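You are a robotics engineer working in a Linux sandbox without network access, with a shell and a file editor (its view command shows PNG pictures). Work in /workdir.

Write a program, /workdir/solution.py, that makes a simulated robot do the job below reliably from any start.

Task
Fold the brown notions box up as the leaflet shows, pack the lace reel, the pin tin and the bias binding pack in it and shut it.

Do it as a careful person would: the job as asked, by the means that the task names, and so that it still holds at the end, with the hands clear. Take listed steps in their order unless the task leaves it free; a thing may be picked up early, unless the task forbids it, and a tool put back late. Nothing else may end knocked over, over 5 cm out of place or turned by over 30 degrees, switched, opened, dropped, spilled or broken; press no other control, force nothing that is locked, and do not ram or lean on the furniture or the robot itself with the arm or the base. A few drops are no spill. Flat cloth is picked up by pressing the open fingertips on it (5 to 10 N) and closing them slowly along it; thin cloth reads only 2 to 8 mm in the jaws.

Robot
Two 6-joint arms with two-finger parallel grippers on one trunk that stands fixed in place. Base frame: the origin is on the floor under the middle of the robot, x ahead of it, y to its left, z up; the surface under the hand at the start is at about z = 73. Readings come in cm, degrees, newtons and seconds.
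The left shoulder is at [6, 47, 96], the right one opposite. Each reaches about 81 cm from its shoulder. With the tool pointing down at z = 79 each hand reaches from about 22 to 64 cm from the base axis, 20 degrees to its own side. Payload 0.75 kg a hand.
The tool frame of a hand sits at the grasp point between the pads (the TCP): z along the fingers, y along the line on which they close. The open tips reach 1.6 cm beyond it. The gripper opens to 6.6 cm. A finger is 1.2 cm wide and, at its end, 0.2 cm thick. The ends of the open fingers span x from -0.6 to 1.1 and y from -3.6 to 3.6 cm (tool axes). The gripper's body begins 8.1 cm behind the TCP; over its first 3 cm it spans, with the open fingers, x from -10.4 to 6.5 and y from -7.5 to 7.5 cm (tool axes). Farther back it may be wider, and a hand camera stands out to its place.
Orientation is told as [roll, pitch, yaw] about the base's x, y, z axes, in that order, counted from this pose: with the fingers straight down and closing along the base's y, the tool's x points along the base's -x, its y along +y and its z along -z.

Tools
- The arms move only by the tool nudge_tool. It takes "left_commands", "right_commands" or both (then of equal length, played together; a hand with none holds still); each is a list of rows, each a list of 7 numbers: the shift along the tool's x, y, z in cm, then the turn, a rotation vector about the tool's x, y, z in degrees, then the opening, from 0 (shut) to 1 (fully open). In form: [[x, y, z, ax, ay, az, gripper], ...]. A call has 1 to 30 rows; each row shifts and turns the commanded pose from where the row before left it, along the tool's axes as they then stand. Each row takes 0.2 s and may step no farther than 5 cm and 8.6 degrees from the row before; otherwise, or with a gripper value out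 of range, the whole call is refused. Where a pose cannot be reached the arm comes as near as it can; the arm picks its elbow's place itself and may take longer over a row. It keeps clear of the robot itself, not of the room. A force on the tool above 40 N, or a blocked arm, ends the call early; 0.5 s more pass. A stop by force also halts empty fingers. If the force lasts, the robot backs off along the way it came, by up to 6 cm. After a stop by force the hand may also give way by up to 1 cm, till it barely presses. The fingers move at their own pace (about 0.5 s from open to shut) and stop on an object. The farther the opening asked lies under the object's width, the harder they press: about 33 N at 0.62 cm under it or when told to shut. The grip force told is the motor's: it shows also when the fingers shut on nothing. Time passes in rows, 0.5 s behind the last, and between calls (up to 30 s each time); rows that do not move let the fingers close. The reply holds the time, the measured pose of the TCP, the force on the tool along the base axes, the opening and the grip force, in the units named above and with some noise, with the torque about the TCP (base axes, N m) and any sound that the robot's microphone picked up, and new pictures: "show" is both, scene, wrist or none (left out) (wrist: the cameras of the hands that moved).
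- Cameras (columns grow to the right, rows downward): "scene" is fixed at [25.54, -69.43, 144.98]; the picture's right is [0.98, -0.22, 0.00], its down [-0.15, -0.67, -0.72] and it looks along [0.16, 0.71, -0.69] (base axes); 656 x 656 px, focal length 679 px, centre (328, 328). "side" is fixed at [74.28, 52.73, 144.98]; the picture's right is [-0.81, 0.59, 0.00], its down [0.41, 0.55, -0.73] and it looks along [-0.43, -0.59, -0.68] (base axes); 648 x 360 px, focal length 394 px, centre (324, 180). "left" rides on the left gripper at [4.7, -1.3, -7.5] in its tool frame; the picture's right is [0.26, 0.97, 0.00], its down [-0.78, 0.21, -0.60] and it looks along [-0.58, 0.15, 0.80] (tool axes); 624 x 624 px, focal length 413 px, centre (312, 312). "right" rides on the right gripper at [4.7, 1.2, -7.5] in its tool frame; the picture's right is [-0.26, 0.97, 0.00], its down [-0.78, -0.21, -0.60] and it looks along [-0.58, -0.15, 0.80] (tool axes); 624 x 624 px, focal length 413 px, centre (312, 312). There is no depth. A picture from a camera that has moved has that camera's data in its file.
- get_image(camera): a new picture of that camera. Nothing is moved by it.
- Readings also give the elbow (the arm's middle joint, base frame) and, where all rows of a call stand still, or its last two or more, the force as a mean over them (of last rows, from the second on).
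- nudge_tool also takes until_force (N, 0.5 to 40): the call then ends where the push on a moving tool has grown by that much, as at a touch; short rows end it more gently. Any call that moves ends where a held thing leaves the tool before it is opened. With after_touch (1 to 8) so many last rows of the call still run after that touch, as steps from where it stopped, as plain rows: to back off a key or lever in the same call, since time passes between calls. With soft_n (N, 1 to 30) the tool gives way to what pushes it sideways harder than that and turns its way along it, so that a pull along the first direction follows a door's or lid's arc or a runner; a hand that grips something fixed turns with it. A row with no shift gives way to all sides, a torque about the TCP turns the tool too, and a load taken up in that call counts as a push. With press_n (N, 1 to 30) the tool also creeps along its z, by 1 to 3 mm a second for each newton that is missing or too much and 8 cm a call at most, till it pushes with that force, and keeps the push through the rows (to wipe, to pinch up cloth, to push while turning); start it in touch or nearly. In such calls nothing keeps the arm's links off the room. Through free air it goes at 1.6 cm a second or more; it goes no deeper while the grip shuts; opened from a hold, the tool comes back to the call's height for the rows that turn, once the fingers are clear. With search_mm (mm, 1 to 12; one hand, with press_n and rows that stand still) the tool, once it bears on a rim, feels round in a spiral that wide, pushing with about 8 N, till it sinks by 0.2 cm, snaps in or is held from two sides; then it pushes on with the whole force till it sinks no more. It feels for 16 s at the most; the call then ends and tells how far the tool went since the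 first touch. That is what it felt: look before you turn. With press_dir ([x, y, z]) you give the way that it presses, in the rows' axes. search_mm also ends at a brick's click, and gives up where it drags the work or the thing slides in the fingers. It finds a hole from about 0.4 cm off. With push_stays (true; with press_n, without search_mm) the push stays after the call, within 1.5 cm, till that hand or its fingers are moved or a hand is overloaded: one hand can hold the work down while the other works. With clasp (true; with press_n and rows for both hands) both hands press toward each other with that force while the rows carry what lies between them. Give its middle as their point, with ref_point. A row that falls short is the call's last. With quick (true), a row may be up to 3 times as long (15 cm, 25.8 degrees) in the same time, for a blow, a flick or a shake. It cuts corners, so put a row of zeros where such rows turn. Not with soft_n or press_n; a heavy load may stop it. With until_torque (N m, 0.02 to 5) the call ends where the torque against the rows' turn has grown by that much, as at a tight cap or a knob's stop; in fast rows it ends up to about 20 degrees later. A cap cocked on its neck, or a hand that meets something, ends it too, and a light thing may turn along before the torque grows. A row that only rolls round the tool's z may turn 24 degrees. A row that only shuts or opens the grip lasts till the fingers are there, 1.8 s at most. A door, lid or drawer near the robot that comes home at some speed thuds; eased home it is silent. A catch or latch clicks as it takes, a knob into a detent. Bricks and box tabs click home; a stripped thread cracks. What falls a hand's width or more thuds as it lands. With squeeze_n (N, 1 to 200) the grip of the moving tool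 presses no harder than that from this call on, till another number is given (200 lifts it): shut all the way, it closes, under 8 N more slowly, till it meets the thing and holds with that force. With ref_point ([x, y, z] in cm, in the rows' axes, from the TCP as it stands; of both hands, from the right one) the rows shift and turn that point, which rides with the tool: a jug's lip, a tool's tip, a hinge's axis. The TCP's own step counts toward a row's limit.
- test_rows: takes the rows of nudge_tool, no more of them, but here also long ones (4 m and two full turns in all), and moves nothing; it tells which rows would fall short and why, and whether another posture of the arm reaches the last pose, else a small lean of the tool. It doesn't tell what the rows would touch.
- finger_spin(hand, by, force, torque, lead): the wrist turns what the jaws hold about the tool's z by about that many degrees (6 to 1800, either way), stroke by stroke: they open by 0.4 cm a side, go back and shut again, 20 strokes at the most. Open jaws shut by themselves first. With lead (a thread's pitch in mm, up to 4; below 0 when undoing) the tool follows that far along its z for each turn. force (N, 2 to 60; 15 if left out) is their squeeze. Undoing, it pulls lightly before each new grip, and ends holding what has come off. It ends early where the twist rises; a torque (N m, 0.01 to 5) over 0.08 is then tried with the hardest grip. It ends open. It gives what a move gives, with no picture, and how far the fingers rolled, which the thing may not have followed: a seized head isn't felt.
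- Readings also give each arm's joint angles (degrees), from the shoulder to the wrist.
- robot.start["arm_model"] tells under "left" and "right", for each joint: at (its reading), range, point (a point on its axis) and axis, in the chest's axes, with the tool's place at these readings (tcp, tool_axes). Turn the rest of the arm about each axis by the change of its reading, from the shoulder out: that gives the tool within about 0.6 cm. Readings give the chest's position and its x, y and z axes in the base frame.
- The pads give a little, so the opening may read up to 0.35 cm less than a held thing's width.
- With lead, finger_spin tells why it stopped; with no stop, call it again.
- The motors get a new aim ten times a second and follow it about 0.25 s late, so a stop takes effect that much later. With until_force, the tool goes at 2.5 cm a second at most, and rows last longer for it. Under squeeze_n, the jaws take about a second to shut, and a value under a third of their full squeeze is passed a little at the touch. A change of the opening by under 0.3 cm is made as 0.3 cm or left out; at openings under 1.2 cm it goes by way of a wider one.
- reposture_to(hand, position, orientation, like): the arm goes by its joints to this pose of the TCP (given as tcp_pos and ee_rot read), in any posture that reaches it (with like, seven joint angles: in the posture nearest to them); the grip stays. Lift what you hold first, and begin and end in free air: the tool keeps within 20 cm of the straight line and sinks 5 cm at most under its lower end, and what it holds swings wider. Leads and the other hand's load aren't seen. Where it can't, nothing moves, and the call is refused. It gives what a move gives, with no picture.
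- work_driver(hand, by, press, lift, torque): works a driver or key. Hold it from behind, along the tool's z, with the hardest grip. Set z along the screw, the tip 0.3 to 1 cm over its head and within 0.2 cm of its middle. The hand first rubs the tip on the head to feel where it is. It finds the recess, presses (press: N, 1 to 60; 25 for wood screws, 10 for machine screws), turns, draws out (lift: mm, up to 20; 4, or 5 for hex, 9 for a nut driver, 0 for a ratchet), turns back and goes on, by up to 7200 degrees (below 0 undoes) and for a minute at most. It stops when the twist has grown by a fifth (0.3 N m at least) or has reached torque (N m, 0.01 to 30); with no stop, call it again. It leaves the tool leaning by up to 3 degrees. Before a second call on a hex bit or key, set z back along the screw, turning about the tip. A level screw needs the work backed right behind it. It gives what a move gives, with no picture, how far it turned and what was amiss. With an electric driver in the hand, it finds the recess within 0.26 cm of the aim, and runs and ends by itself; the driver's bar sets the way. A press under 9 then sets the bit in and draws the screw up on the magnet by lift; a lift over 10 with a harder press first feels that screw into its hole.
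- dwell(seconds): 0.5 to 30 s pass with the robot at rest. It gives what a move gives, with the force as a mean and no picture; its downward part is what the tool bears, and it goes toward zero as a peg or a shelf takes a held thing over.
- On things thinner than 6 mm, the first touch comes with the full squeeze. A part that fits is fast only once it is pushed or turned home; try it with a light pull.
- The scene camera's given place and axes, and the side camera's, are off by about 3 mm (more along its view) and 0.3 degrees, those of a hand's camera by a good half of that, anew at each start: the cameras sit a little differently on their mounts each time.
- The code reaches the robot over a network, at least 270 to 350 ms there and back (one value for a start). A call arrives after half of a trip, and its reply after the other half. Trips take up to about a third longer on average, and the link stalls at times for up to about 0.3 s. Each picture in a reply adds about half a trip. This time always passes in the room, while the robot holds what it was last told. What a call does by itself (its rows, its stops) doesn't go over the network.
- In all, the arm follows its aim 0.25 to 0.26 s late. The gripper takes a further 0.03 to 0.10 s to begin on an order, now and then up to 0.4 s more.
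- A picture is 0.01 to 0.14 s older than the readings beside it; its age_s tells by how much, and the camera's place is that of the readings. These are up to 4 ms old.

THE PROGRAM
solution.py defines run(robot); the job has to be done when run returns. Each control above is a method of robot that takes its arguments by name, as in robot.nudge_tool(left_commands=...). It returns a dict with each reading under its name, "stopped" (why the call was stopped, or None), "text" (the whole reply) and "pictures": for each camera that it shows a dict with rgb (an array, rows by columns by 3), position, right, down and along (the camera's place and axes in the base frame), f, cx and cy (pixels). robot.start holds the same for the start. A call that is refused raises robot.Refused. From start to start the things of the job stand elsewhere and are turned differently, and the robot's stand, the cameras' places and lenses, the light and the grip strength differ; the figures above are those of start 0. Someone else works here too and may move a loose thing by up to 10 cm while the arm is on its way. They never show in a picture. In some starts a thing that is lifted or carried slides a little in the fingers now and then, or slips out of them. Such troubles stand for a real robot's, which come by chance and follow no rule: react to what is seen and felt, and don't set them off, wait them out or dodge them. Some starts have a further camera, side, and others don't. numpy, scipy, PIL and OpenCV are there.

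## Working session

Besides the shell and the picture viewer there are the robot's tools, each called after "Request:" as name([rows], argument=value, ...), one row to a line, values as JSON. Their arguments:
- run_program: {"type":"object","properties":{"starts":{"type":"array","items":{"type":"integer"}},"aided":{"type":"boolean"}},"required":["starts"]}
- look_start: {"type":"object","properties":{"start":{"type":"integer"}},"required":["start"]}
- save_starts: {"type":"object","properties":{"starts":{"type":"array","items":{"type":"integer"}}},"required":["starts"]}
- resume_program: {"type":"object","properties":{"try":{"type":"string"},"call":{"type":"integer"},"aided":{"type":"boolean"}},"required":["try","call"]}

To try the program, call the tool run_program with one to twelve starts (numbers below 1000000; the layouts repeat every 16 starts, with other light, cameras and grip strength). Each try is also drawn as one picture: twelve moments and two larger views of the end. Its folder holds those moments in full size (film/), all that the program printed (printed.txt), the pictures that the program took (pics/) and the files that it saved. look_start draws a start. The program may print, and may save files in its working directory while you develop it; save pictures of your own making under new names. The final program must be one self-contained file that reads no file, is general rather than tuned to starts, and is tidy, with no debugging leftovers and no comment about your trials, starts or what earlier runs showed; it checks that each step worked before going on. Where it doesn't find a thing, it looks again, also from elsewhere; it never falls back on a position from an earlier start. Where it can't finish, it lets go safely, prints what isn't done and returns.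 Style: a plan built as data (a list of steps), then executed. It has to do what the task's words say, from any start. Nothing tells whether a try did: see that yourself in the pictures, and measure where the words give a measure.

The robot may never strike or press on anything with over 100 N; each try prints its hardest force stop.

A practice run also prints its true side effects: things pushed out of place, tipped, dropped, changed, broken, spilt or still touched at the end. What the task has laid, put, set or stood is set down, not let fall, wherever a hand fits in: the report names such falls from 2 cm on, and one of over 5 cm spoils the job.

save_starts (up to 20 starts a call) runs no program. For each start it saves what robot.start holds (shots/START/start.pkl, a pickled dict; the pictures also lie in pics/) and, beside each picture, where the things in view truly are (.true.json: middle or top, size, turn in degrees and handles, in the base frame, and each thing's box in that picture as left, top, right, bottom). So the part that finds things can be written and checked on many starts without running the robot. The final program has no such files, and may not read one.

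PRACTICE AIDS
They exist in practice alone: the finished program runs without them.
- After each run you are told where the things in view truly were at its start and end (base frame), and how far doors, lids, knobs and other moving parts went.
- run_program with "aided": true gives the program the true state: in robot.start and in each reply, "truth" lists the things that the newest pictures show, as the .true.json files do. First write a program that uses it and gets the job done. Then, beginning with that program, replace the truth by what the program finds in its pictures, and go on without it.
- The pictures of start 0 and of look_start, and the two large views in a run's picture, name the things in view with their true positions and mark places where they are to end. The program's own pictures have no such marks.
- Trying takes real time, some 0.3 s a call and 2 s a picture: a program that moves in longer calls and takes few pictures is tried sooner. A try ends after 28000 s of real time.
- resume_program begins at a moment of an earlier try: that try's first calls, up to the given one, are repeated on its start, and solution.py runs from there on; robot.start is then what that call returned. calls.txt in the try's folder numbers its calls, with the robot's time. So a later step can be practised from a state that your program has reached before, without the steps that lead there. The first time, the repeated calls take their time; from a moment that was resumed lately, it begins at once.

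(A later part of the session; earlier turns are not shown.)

View /workdir/tmp/m0.png

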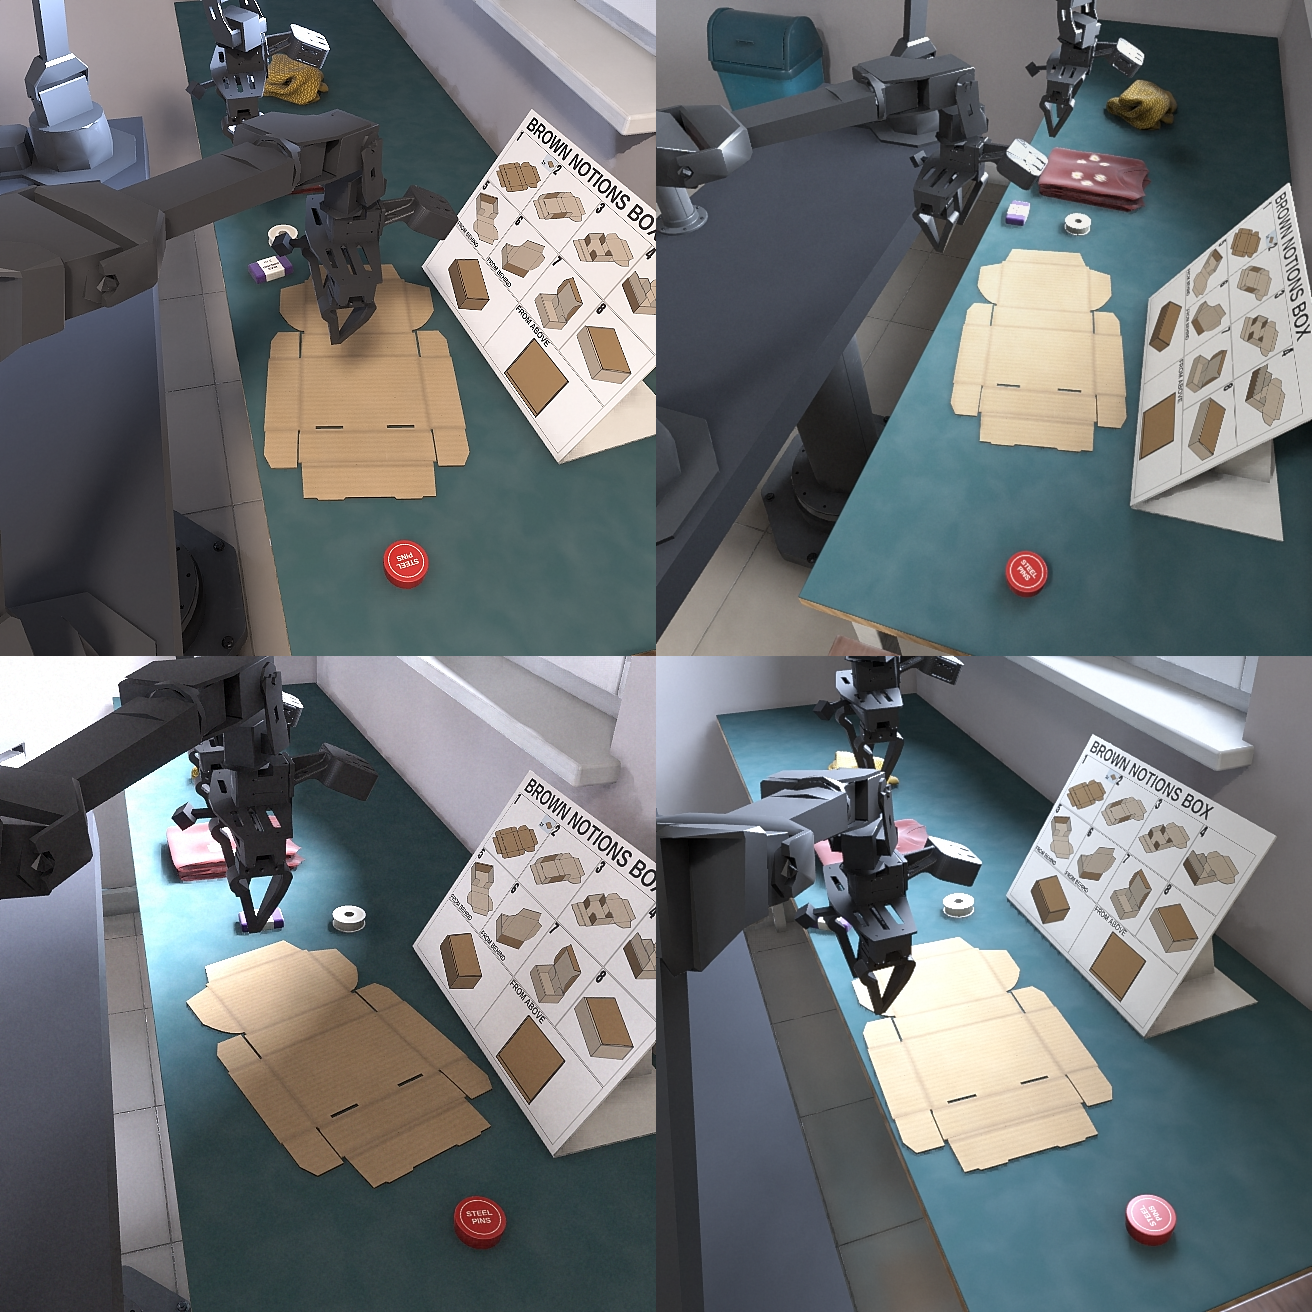

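View /workdir/tmp/m1.png

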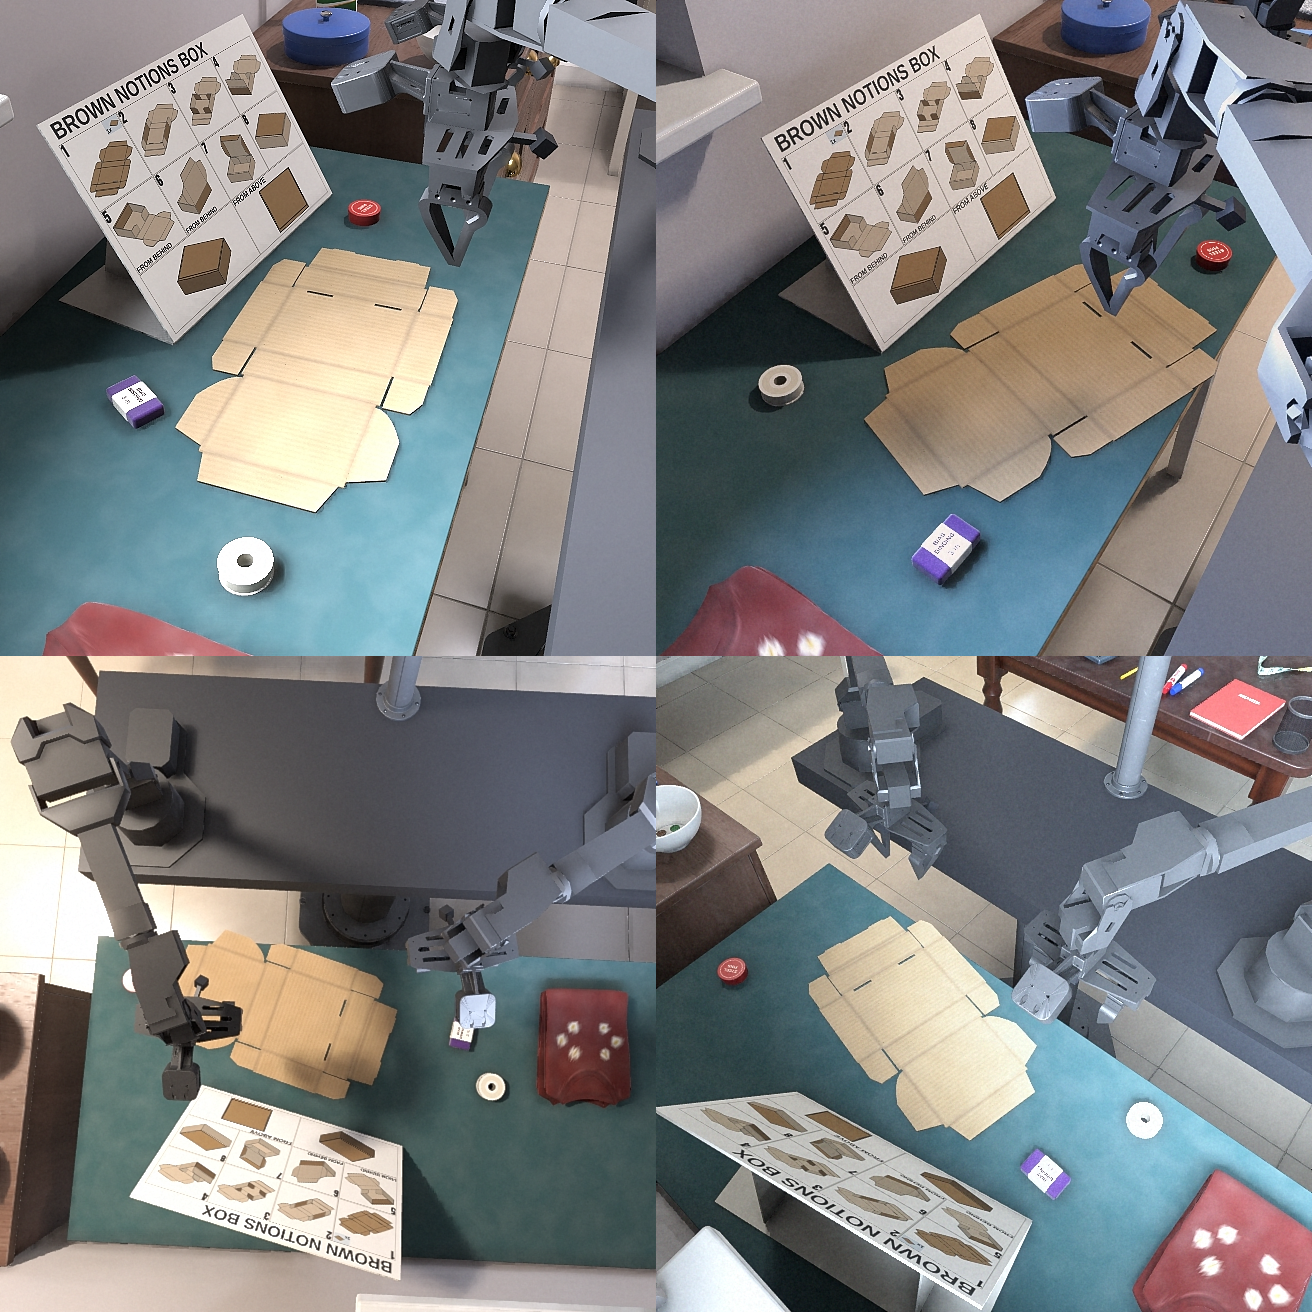

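View /workdir/tmp/m2.png

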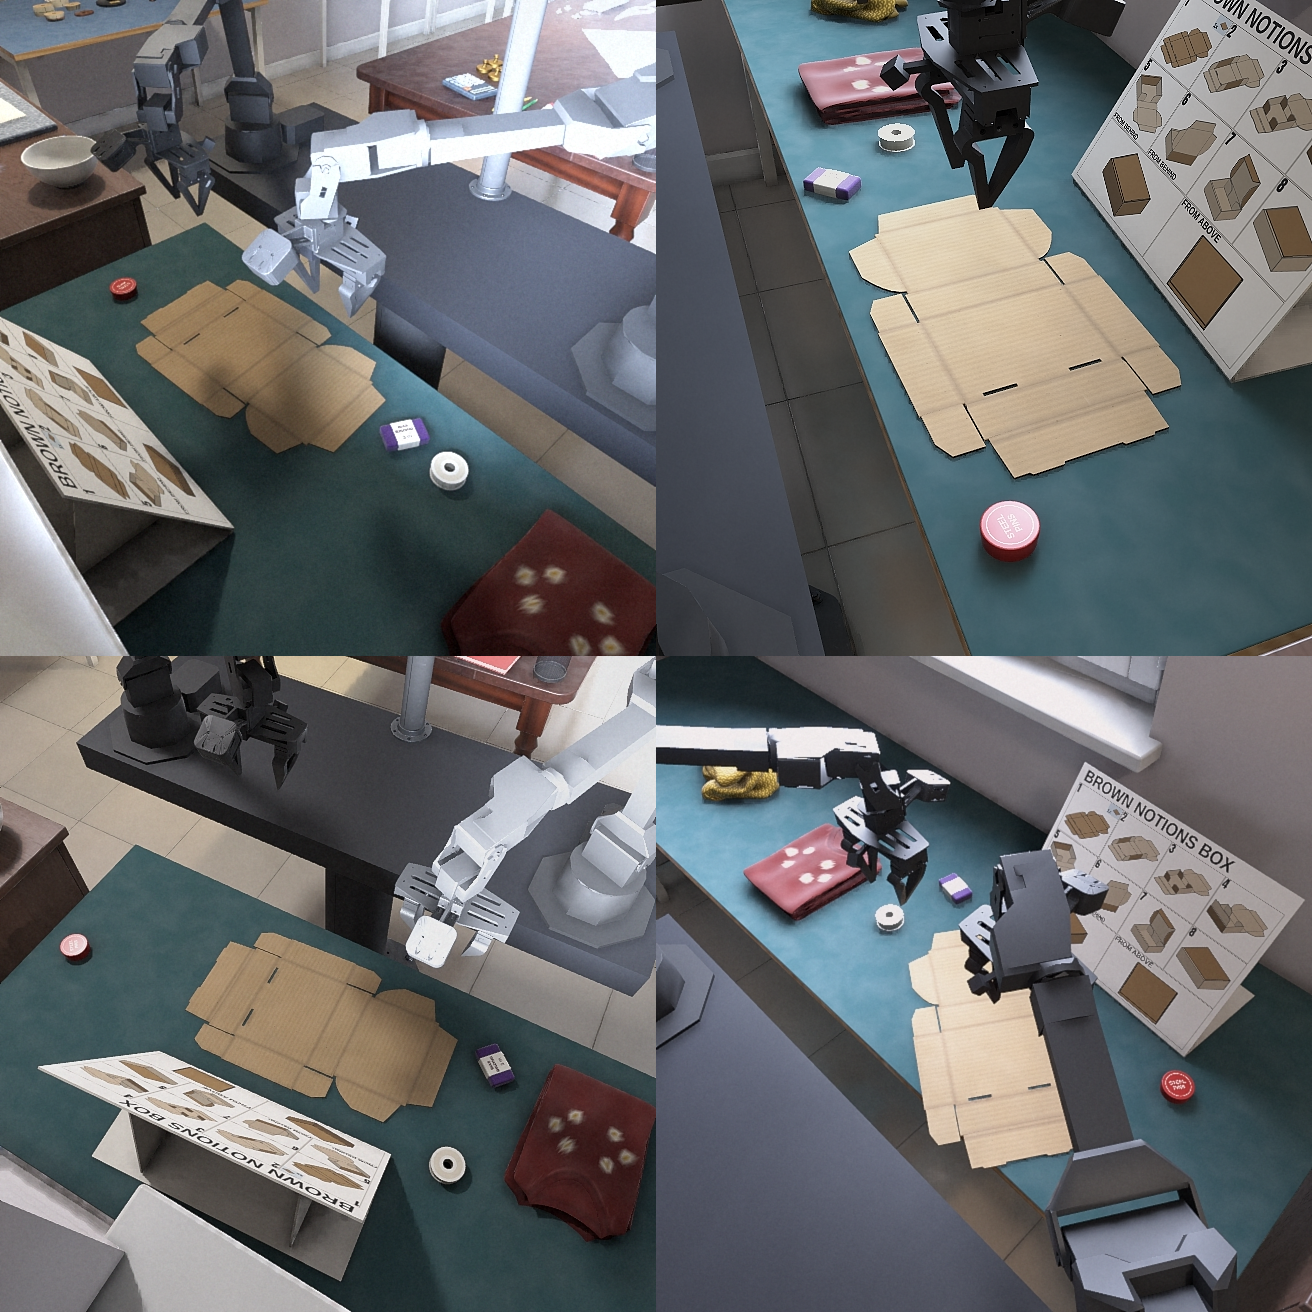

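View /workdir/tmp/m3.png

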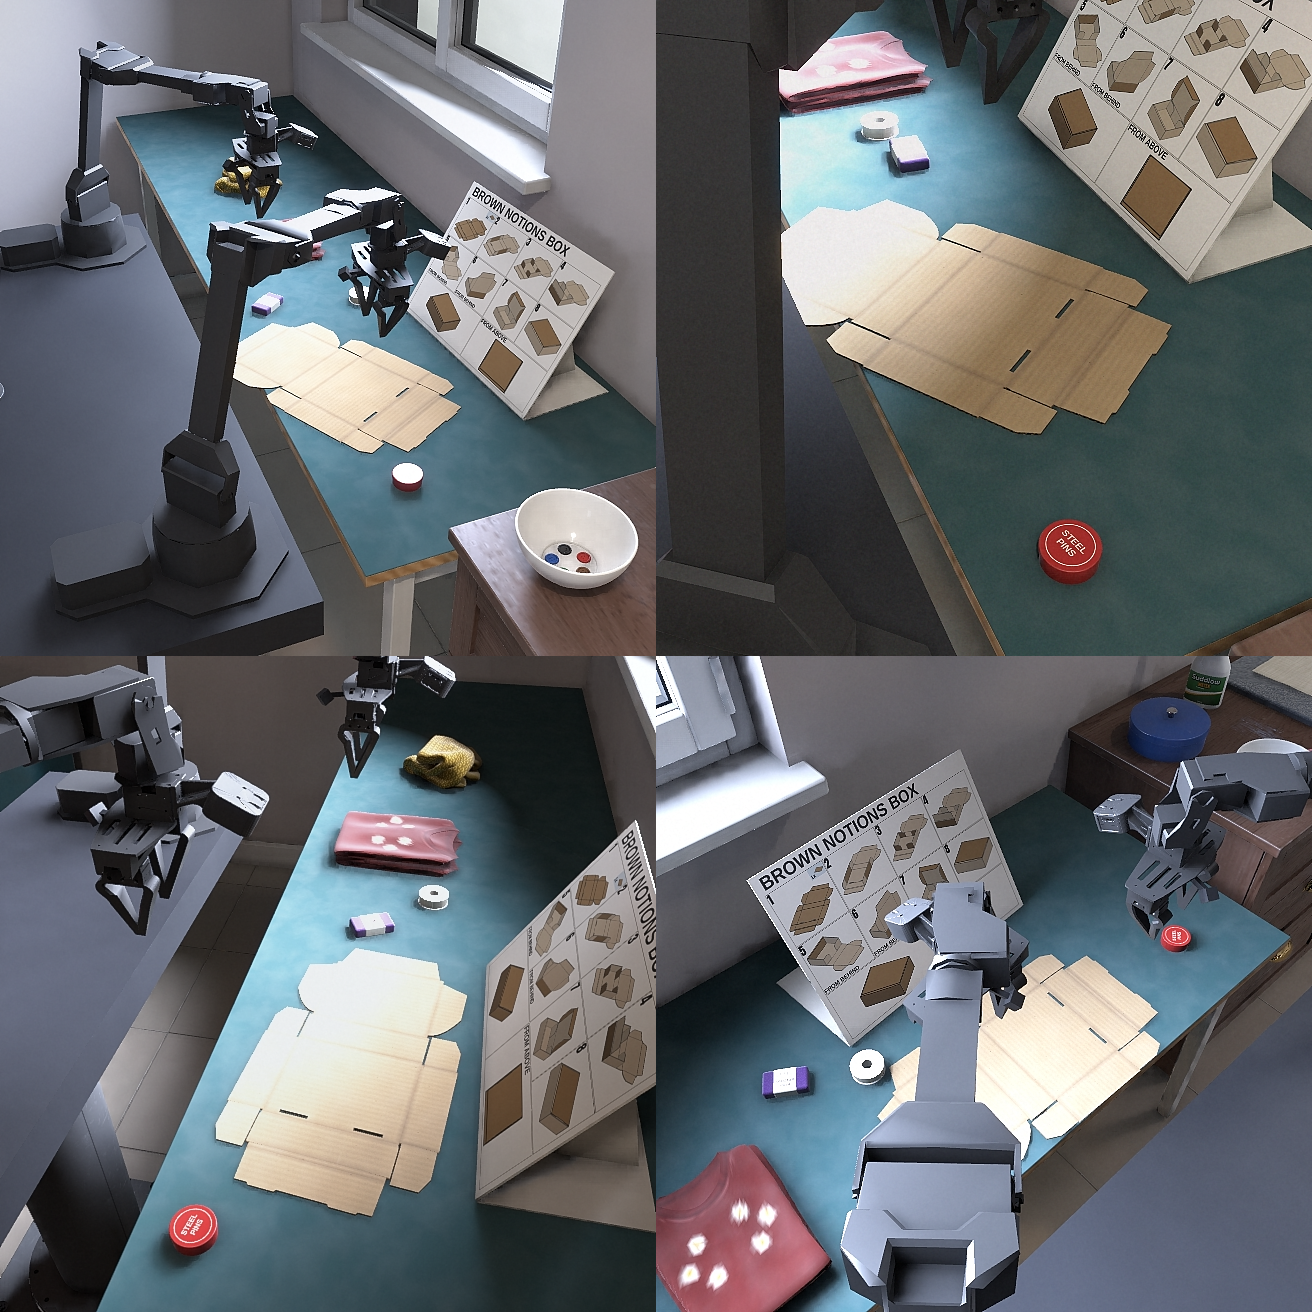

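```bash
cd /workdir; python3 -c "
import json,glob,pickle
for i in range(16):
    th={}
    for f in glob.glob(f'shots/{i}/pics/*.true.json'):
        for t in json.load(open(f))['things']: th[t['name']]=t
    d=pickle.load(open(f'shots/{i}/start.pkl','rb'))
    b=th.get('brown notions box')
    print(i,b['centre'],b['size'],b['yaw'],[(th[n]['centre'][:2],th[n]['size']) if n in th else None for n in ['lace reel','pin tin','bias binding pack']], list(d['pictures']), d['arm_model']['left']['point'][1], d['chest position'])
    if i in(4,): 
        for n,t in th.items(): print('   ',{k:v for k,v in t.items() if k!='box'})
"
python3 -c "
from PIL import Image
a=Image.open('/workdir/shots/4/pics/000_scene.png').crop((20,0,350,350)).rotate(-28,Image.BICUBIC,expand=True); a=a.resize((a.width*3,a.height*3),Image.LANCZOS); a.save('/workdir/tmp/leaf.png')
"
```

```text
0 [44.3, -9.5, 73.1] [17.3, 13.8, 0.3] -12.0 [([39.6, 27.9], [5.2, 5.2, 1.8]), ([42.2, -35.8], [5.0, 5.0, 1.8]), ([36.0, 19.7], [6.8, 4.0, 1.7])] ['scene', 'right', 'left', 'side'] [6.0, 47.0, 0.0] [-0.01, -0.0, 95.99]
1 [46.9, -4.3, 73.1] [17.3, 13.8, 0.3] 11.0 [([45.8, 33.4], [5.2, 5.2, 1.8]), ([53.5, -39.7], [5.0, 5.0, 1.8]), ([33.1, 33.8], [6.8, 4.0, 1.7])] ['scene', 'right', 'left', 'side'] [6.0, 47.0, 0.0] [0.01, 0.0, 95.99]
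2 [45.8, -3.9, 73.1] [17.3, 13.8, 0.3] 17.0 [([55.0, 27.6], [5.2, 5.2, 1.8]), ([51.6, -29.7], [5.0, 5.0, 1.8]), ([41.5, 31.0], [6.8, 4.0, 1.7])] ['scene', 'right', 'left', 'side'] [6.0, 47.0, 0.0] [-0.01, 0.01, 95.99]
3 [42.3, 0.1, 73.1] [17.3, 13.8, 0.3] -2.0 [([53.2, 36.7], [5.2, 5.2, 1.8]), ([48.4, -30.0], [5.0, 5.0, 1.8]), ([32.4, 40.1], [6.8, 4.0, 1.7])] ['scene', 'right', 'left', 'side'] [6.0, 47.0, 0.0] [0.01, -0.01, 96.0]
4 [48.4, -3.0, 73.1] [17.3, 13.8, 0.3] 1.0 [([45.0, 33.9], [5.2, 5.2, 1.8]), ([53.8, -30.1], [5.0, 5.0, 1.8]), ([66.1, 18.0], [6.8, 4.0, 1.7])] ['scene', 'right', 'left', 'side'] [6.0, 47.0, 0.0] [0.0, -0.01, 96.0]
    {'name': 'brown notions box', 'centre': [48.4, -3.0, 73.1], 'size': [17.3, 13.8, 0.3], 'yaw': 1.0, 'tilt': 0, 'foot_top_z': [73.0, 73.3]}
    {'name': 'lace reel', 'centre': [45.0, 33.9, 73.9], 'size': [5.2, 5.2, 1.8], 'yaw': 116.0, 'tilt': 0, 'foot_top_z': [73.0, 74.8]}
    {'name': 'brown notions box inside', 'top': [48.4, -2.8, 73.3], 'size': [14.6, 10.1], 'yaw': 1.0}
    {'name': 'pin tin', 'centre': [53.8, -30.1, 73.9], 'size': [5.0, 5.0, 1.8], 'yaw': 74.0, 'tilt': 0, 'foot_top_z': [73.0, 74.8]}
    {'name': 'bias binding pack', 'centre': [66.1, 18.0, 73.8], 'size': [6.8, 4.0, 1.7], 'yaw': 149.0, 'tilt': 0, 'foot_top_z': [73.0, 74.7]}
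    {'name': 'brown notions box left front ear', 'centre': [37.6, -12.7, 73.1], 'handles': [[38.6, -15.0, 73.1]], 'moves': 'turns', 'axis': [-1.0, -0.02, 0.0], 'pivot': [37.5, -9.8, 73.1], 'now': -0.0, 'shut_open': [90.0, 0.0]}
    {'name': 'brown notions box left side', 'centre': [37.4, -3.2, 73.1], 'moves': 'turns', 'axis': [-0.02, 1.0, 0.0], 'pivot': [39.8, -3.2, 73.1], 'now': 0.0, 'shut_open': [90.0, 0.0]}
    {'name': 'brown notions box left lid wing', 'centre': [38.0, 15.2, 73.1], 'handles': [[36.6, 16.3, 73.1]], 'moves': 'turns', 'axis': [-0.02, 1.0, 0.0], 'pivot': [39.8, 15.0, 73.1], 'now': 0.0, 'shut_open': [90.0, 0.0]}
    {'name': 'brown notions box front wall', 'centre': [48.7, -12.3, 73.1], 'moves': 'turns', 'axis': [-1.0, -0.02, 0.0], 'pivot': [48.6, -9.9, 73.1], 'now': -0.0, 'shut_open': [90.0, 0.0]}
    {'name': 'brown notions box wall top', 'centre': [48.7, -15.0, 73.1], 'moves': 'turns', 'axis': [-1.0, -0.02, 0.0], 'pivot': [48.7, -14.7, 73.1], 'now': -0.0, 'shut_open': [90.0, 0.0]}
    {'name': 'brown notions box left back ear', 'centre': [37.2, 6.0, 73.1], 'handles': [[38.1, 8.1, 73.1]], 'moves': 'turns', 'axis': [1.0, 0.02, 0.0], 'pivot': [37.2, 3.3, 73.1], 'now': 0.0, 'shut_open': [90.0, 0.0]}
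    {'name': 'brown notions box inner wall', 'centre': [48.8, -17.7, 73.1], 'handles': [[48.8, -19.3, 73.1]], 'moves': 'turns', 'axis': [-1.0, -0.02, 0.0], 'pivot': [48.7, -15.4, 73.1], 'now': 0.0, 'shut_open': [90.0, 0.0]}
    {'name': 'brown notions box lid', 'centre': [48.0, 15.1, 73.1], 'moves': 'turns', 'axis': [1.0, 0.02, 0.0], 'pivot': [48.2, 8.7, 73.1], 'now': -0.0, 'shut_open': [90.0, 0.0]}
    {'name': 'brown notions box back wall', 'centre': [48.2, 6.3, 73.1], 'moves': 'turns', 'axis': [1.0, 0.02, 0.0], 'pivot': [48.3, 3.9, 73.1], 'now': -0.0, 'shut_open': [90.0, 0.0]}
    {'name': 'brown notions box lid flap', 'centre': [47.8, 23.5, 73.1], 'handles': [[47.8, 24.7, 73.1]], 'moves': 'turns', 'axis': [1.0, 0.02, 0.0], 'pivot': [47.9, 21.5, 73.1], 'now': 0.0, 'shut_open': [90.0, 0.0]}
    {'name': 'brown notions box right front ear', 'centre': [59.7, -12.2, 73.1], 'handles': [[59.3, -14.5, 73.1]], 'moves': 'turns', 'axis': [-1.0, -0.02, 0.0], 'pivot': [59.7, -9.3, 73.1], 'now': -0.0, 'shut_open': [90.0, 0.0]}
5 [43.2, -3.2, 73.1] [17.3, 13.8, 0.3] -21.0 [([71.1, 22.8], [5.2, 5.2, 1.8]), ([35.5, -29.9], [5.0, 5.0, 1.8]), ([41.3, 30.1], [6.8, 4.0, 1.7])] ['scene', 'right', 'left', 'side'] [6.0, 47.0, 0.0] [-0.02, -0.01, 96.0]
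6 [43.5, -15.4, 73.1] [17.3, 13.8, 0.3] 163.0 [([55.2, 22.4], [5.2, 5.2, 1.8]), ([37.2, -50.7], [5.0, 5.0, 1.8]), ([44.5, 16.5], [6.8, 4.0, 1.7])] ['scene', 'right', 'left', 'side'] [6.0, 47.0, 0.0] [0.01, 0.01, 95.99]
7 [41.9, -4.5, 73.1] [17.3, 13.8, 0.3] -12.0 [([34.7, 40.8], [5.2, 5.2, 1.8]), ([58.4, -31.6], [5.0, 5.0, 1.8]), ([51.3, 33.9], [6.8, 4.0, 1.7])] ['scene', 'right', 'left', 'side'] [6.0, 47.0, 0.0] [0.02, -0.01, 96.0]
8 [40.9, -8.2, 73.1] [17.3, 13.8, 0.3] 7.0 [([34.2, 34.7], [5.2, 5.2, 1.8]), ([48.9, -34.1], [5.0, 5.0, 1.8]), ([34.2, 26.2], [6.8, 4.0, 1.7])] ['scene', 'right', 'left', 'side'] [6.0, 47.0, 0.0] [0.0, 0.01, 96.02]
9 [44.6, -11.6, 73.1] [17.3, 13.8, 0.3] 3.0 [([44.2, 34.4], [5.2, 5.2, 1.8]), ([34.6, -34.6], [5.0, 5.0, 1.8]), ([32.8, 25.2], [6.8, 4.0, 1.7])] ['scene', 'right', 'left', 'side'] [6.0, 47.0, 0.0] [-0.0, -0.0, 96.01]
10 [46.2, 9.1, 73.1] [17.3, 13.8, 0.3] 4.0 [([58.4, 43.7], [5.2, 5.2, 1.8]), ([54.8, -32.7], [5.0, 5.0, 1.8]), ([39.4, 44.2], [6.8, 4.0, 1.7])] ['scene', 'right', 'left', 'side'] [6.0, 47.0, 0.0] [0.01, -0.0, 96.01]
11 [41.5, 4.6, 73.1] [17.3, 13.8, 0.3] -34.0 [([48.5, 40.4], [5.2, 5.2, 1.8]), ([56.6, -18.8], [5.0, 5.0, 1.8]), ([62.7, 37.3], [6.8, 4.0, 1.7])] ['scene', 'right', 'left', 'side'] [6.0, 47.0, 0.0] [0.01, -0.02, 96.01]
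12 [44.3, -8.8, 73.1] [17.3, 13.8, 0.3] 28.0 [([57.5, 22.0], [5.2, 5.2, 1.8]), ([42.2, -33.9], [5.0, 5.0, 1.8]), ([37.6, 26.2], [6.8, 4.0, 1.7])] ['scene', 'right', 'left', 'side'] [6.0, 47.0, 0.0] [0.01, -0.01, 96.0]
13 [38.1, -4.3, 73.1] [17.3, 13.8, 0.3] 35.0 [([40.6, 38.3], [5.2, 5.2, 1.8]), ([31.2, -34.2], [5.0, 5.0, 1.8]), ([41.6, 29.5], [6.8, 4.0, 1.7])] ['scene', 'right', 'left', 'side'] [6.0, 47.0, 0.0] [0.02, -0.0, 96.01]
14 [46.8, -1.4, 73.1] [17.3, 13.8, 0.3] -6.0 [([54.5, 43.9], [5.2, 5.2, 1.8]), ([34.8, -24.7], [5.0, 5.0, 1.8]), ([45.1, 33.7], [6.8, 4.0, 1.7])] ['scene', 'right', 'left', 'side'] [6.0, 47.0, 0.0] [-0.01, 0.01, 96.0]
15 [41.5, -2.1, 73.1] [17.3, 13.8, 0.3] -1.0 [([56.0, 22.7], [5.2, 5.2, 1.8]), ([41.2, -33.4], [5.0, 5.0, 1.8]), ([62.0, 33.4], [6.8, 4.0, 1.7])] ['scene', 'right', 'left', 'side'] [6.0, 47.0, 0.0] [-0.02, 0.01, 96.0]
```

View /workdir/tmp/leaf.png

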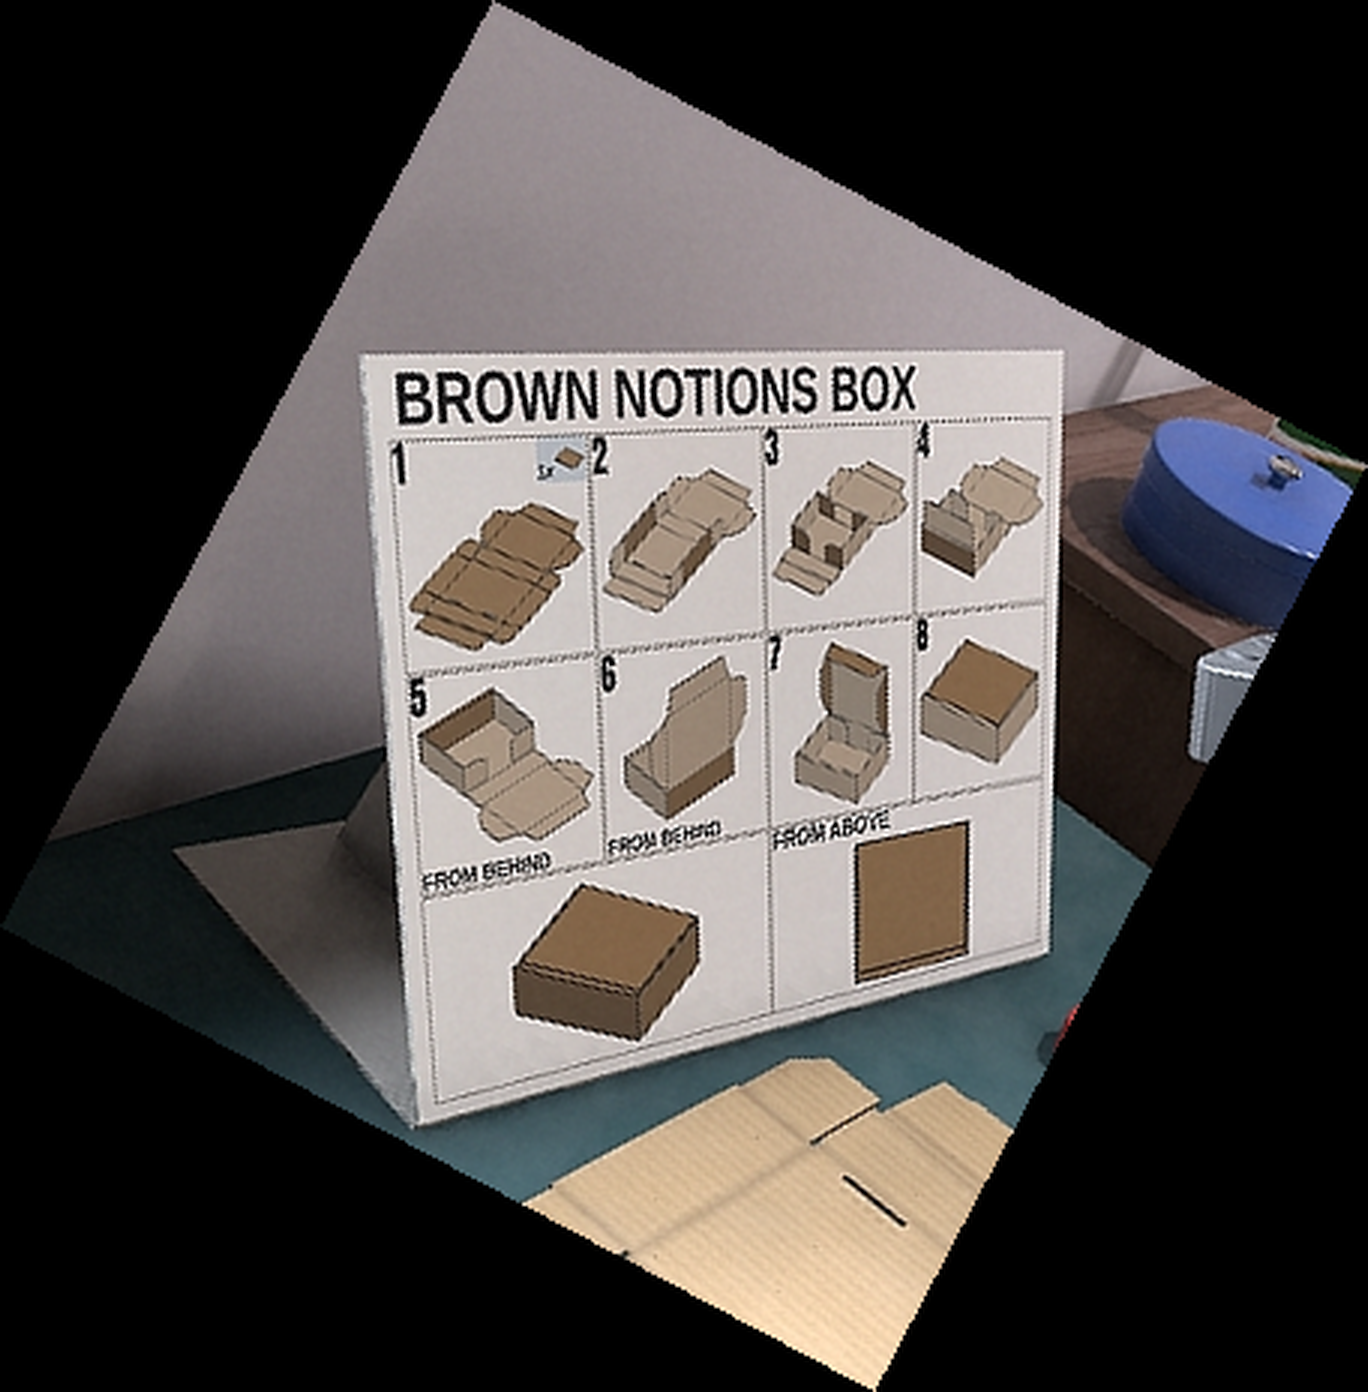

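```bash
cd /workdir; cat > lib0.py <<'E'
import json,glob,pickle,numpy as np,cv2
from PIL import Image
def load(i):
    th={}
    for f in glob.glob(f'/workdir/shots/{i}/pics/*.true.json'):
        for t in json.load(open(f))['things']: th[t['name']]=t
    return pickle.load(open(f'/workdir/shots/{i}/start.pkl','rb')),th
def proj(c,P):
    d=np.asarray(P,float)-np.array(c['position'])
    z=d@np.array(c['along'])
    return np.stack([c['cx']+c['f']*(d@np.array(c['right']))/z,c['cy']+c['f']*(d@np.array(c['down']))/z],-1)
def rect(c,ctr,yaw,xr,yr,s,z=73.3):
    u=np.arange(xr[0],xr[1],1/s);v=np.arange(yr[1],yr[0],-1/s)
    U,V=np.meshgrid(u,v);a=np.radians(yaw)
    P=np.stack([ctr[0]+U*np.cos(a)-V*np.sin(a),ctr[1]+U*np.sin(a)+V*np.cos(a),U*0+z],-1)
    p=proj(c,P).astype(np.float32)
    return cv2.remap(np.asarray(c['rgb']),p[...,0]-.5,p[...,1]-.5,cv2.INTER_CUBIC)
E
python3 -c "
from lib0 import *
ims=[]
for i in (4,9):
    d,th=load(i);b=th['brown notions box']
    im=rect(d['pictures']['scene'],b['centre'],b['yaw'],(-15,15),(-20,30),25)
    for x in range(-15,15):
        cv2.line(im,((x+15)*25,0),((x+15)*25,8 if x%5 else 20),(255,0,0),1)
    for y in range(-20,30):
        cv2.line(im,(0,(30-y)*25),(8 if y%5 else 20,(30-y)*25),(255,0,0),1)
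    ims.append(im)
Image.fromarray(np.hstack(ims)).save('tmp/r.png')
# hinge geometry, mean over the starts
acc={}
for i in range(16):
    d,th=load(i);b=th['brown notions box']
    ax=[np.array(t['axis']) for n,t in th.items() if 'front wall' in n or 'back wall' in n]
    a=np.radians(b['yaw']);R=np.array([[np.cos(a),-np.sin(a)],[np.sin(a),np.cos(a)]])
    # refine yaw by front wall/back wall centres
    for n,t in th.items():
        if 'pivot' in t:
            acc.setdefault(n,[]).append(np.r_[(np.array(t['pivot'][:2])-b['centre'][:2])@R,(np.array(t['centre'][:2])-b['centre'][:2])@R])
for n,v in acc.items(): print(n,len(v),np.round(np.mean(v,0),2),np.round(np.std(v,0),2))
"
```

```text
brown notions box front wall 14 [ 0.   -6.9   0.01 -9.32] [0.05 0.04 0.07 0.04]
brown notions box wall top 16 [-1.000e-02 -1.171e+01 -0.000e+00 -1.207e+01] [0.08 0.03 0.07 0.04]
brown notions box left front ear 15 [-11.12  -6.55 -11.05  -9.48] [0.07 0.07 0.05 0.07]
brown notions box inner wall 15 [-1.000e-02 -1.241e+01  2.000e-02 -1.475e+01] [0.08 0.02 0.1  0.05]
brown notions box left side 16 [-8.640e+00  1.000e-02 -1.105e+01  2.000e-02] [0.04 0.07 0.04 0.08]
brown notions box right front ear 10 [11.14 -6.57 11.07 -9.5 ] [0.06 0.06 0.07 0.07]
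brown notions box left lid wing 14 [-8.17 18.16 -9.98 18.43] [0.1  0.06 0.1  0.08]
brown notions box right side 4 [ 8.63e+00 -2.00e-02  1.11e+01 -1.00e-02] [0.03 0.06 0.05 0.06]
brown notions box back wall 15 [0.02 6.9  0.02 9.31] [0.05 0.03 0.06 0.03]
brown notions box left back ear 15 [-11.1    6.58 -11.04   9.27] [0.04 0.08 0.07 0.09]
brown notions box lid 15 [ 0.02 11.7   0.03 18.12] [0.05 0.04 0.1  0.05]
brown notions box lid flap 14 [ 0.05 24.5   0.04 26.48] [0.13 0.03 0.14 0.05]
brown notions box right lid wing 8 [ 8.23 18.1  10.02 18.41] [0.09 0.03 0.1  0.05]
brown notions box right back ear 4 [11.15  6.56 11.05  9.26] [0.06 0.04 0.06 0.04]
```

View /workdir/tmp/r.png

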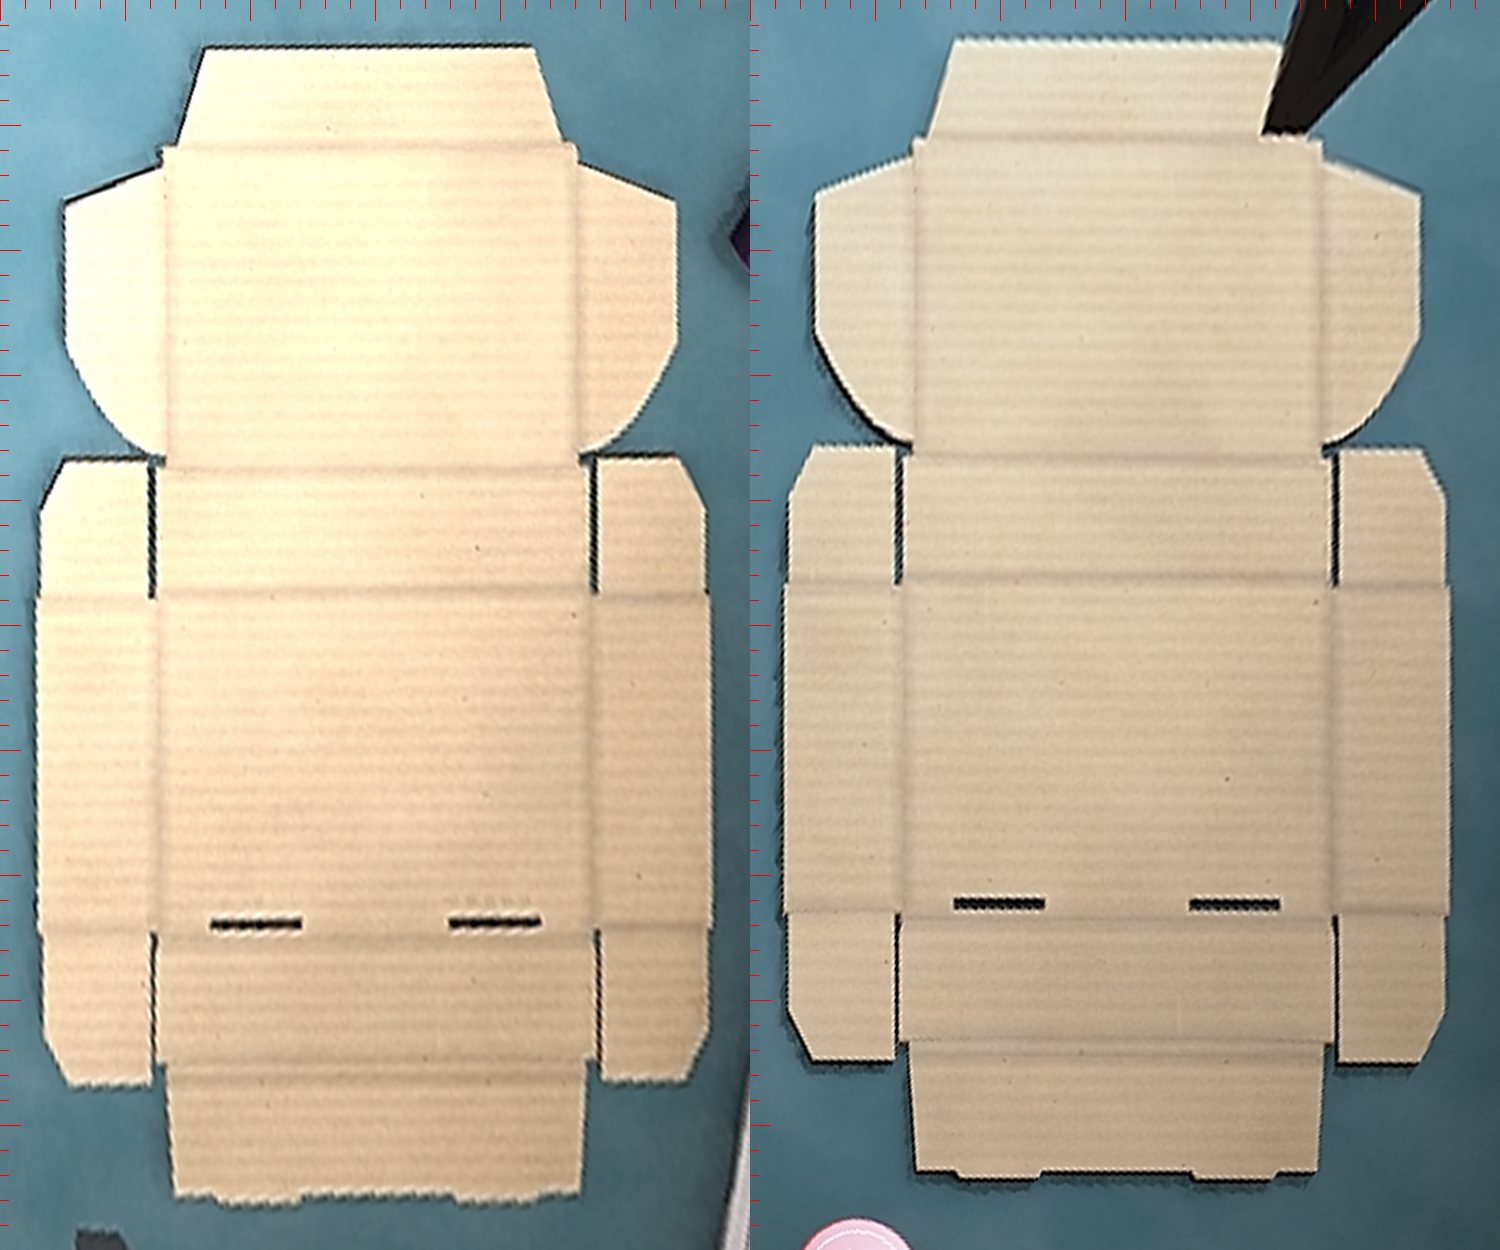

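```bash
cd /workdir; mkdir -p dev; cat > dev/base.py <<'E'
import numpy as np, cv2, pickle, json
from scipy.spatial.transform import Rotation as Rot
np.set_printoptions(precision=2, suppress=True, linewidth=200)
R0=np.diag([-1.,1.,-1.])
def eul(e): return Rot.from_euler('xyz',e,degrees=True).as_matrix()@R0
def rv(v): return Rot.from_rotvec(v,degrees=True).as_matrix()
def logr(R): return Rot.from_matrix(R).as_rotvec(degrees=True)
def unit(v):
    v=np.asarray(v,float); return v/np.linalg.norm(v)
def frame(z,y):
    z=unit(z); y=np.asarray(y,float); y=unit(y-z*(y@z)); return np.column_stack([np.cross(y,z),y,z])
class Bot:
    def __init__(s,robot,cmd=None):
        s.r=robot; s.last=robot.start; s.n=0
        s.cmd={h:s.pose(h) for h in('left','right')} if cmd is None else cmd
        s.g={h:min(1,s.last[h+'_width']/6.6) for h in('left','right')}
        s.rd=dict(robot.start)
    def pose(s,h):
        rd=getattr(s,'rd',s.last)
        return np.array(rd[h+'_tcp_pos']),eul(rd[h+'_ee_rot'])
    def take(s,r):
        s.last=r; s.rd.update(r); s.n+=1; return r
    def rows(s,h,way,step=2.5,turn=6):
        p,R=s.cmd[h]; out=[]; g=s.g[h]
        for w in way:
            q=p if w[0] is None else np.asarray(w[0],float); Q=R if w[1] is None else w[1]
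            g=g if len(w)<3 or w[2] is None else w[2]
            d=logr(R.T@Q); n=max(1,int(np.ceil(max(np.linalg.norm(q-p)/step,np.linalg.norm(d)/turn)-1e-6)))
            dp=(q-p)/n
            for i in range(n):
                out.append([*(R.T@dp),*(d/n),g]); R=R@rv(d/n)
            p=q
        return out,(p,R),g
    def go(s,left=None,right=None,step=2.5,turn=6,log=True,**kw):
        pl={h:s.rows(h,w,step,turn) for h,w in(('left',left),('right',right)) if w}
        n=max(len(v[0]) for v in pl.values())
        for h,v in pl.items(): v[0].extend([[0,0,0,0,0,0,v[2]]]*(n-len(v[0])))
        for i in range(0,n,30):
            r=s.take(s.r.nudge_tool(**{h+'_commands':[[float(x) for x in row] for row in v[0][i:i+30]] for h,v in pl.items()},**kw))
            if r['stopped']: break
        for h,v in pl.items():
            s.cmd[h]=v[1]; s.g[h]=v[2]
            if log: s.tell(h)
        if r['stopped']: print('  STOP',r['stopped'])
        return r
    def tell(s,h):
        p,R=s.pose(h); c,C=s.cmd[h]
        print(f"#{s.n} t={s.rd['time_s']:.1f} {h[0]} p={p} e={p-c} er={logr(R@C.T)} F={np.array(s.rd[h+'_ft_force'])} w={s.rd[h+'_width']}")
    def pic(s,cam):
        r=s.take(s.r.get_image(camera=cam)); return r['pictures'][cam]
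    def truth(s):
        t=s.last.get('truth'); 
        if t is None: return {}
        if isinstance(t,dict): t=t.get('things',t)
        return {x['name'].replace('brown notions box','').strip() or 'box':x for x in t}
E
cat > dev/e1.py <<'E'
def run(robot):
    b=Bot(robot)
    print(type(robot.start['truth']), str(robot.start['truth'])[:300])
    print([a for a in dir(robot) if not a.startswith('_')])
    D=eul([0,0,0])
    r=b.go(right=[([45,-20,95],D)]); print(r['text']); print(r.keys())
    b.go(right=[(None,None)]*3)
    b.go(right=[(None,None)]*3)
    b.go(right=[([45,-20,85],D,0)])
    b.go(right=[(None,None)]*3)
    b.go(right=[([45,-25,85],D)])
    b.go(right=[([45,-20,85],D)])
    b.go(right=[([40,-20,85],D)])
    b.go(right=[([45,-20,85],D)])
    b.go(right=[([45,-20,88],D)])
    for i in range(6): b.go(right=[([45+.2*(i+1),-20,88],D)])
    b.go(right=[([40,-25,80],D)])
    for i in range(12):
        b.go(right=[([40,-25,76.5-.3*i],D)])
    b.pic('scene');b.pic('right')
    for i in range(5):
        b.go(right=[([40,-25,73.2+.5*i],D)])
    b.go(right=[([40,-25,80],D)])
    r=b.go(right=[([40,-25,72],D)],step=.5,until_force=5); print(r['text'])
    b.cmd['right']=b.pose('right')
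    b.go(right=[(None,None)]*3)
    b.go(right=[(b.cmd['right'][0]+[0,0,5],None)])
    print(b.r.test_rows(right_commands=[[0,0,-5,0,0,0,1]])['text'])
    r=robot.dwell(seconds=1);print(r['text'])
E
cat dev/base.py dev/e1.py > solution.py
```

```text
(no output)
```

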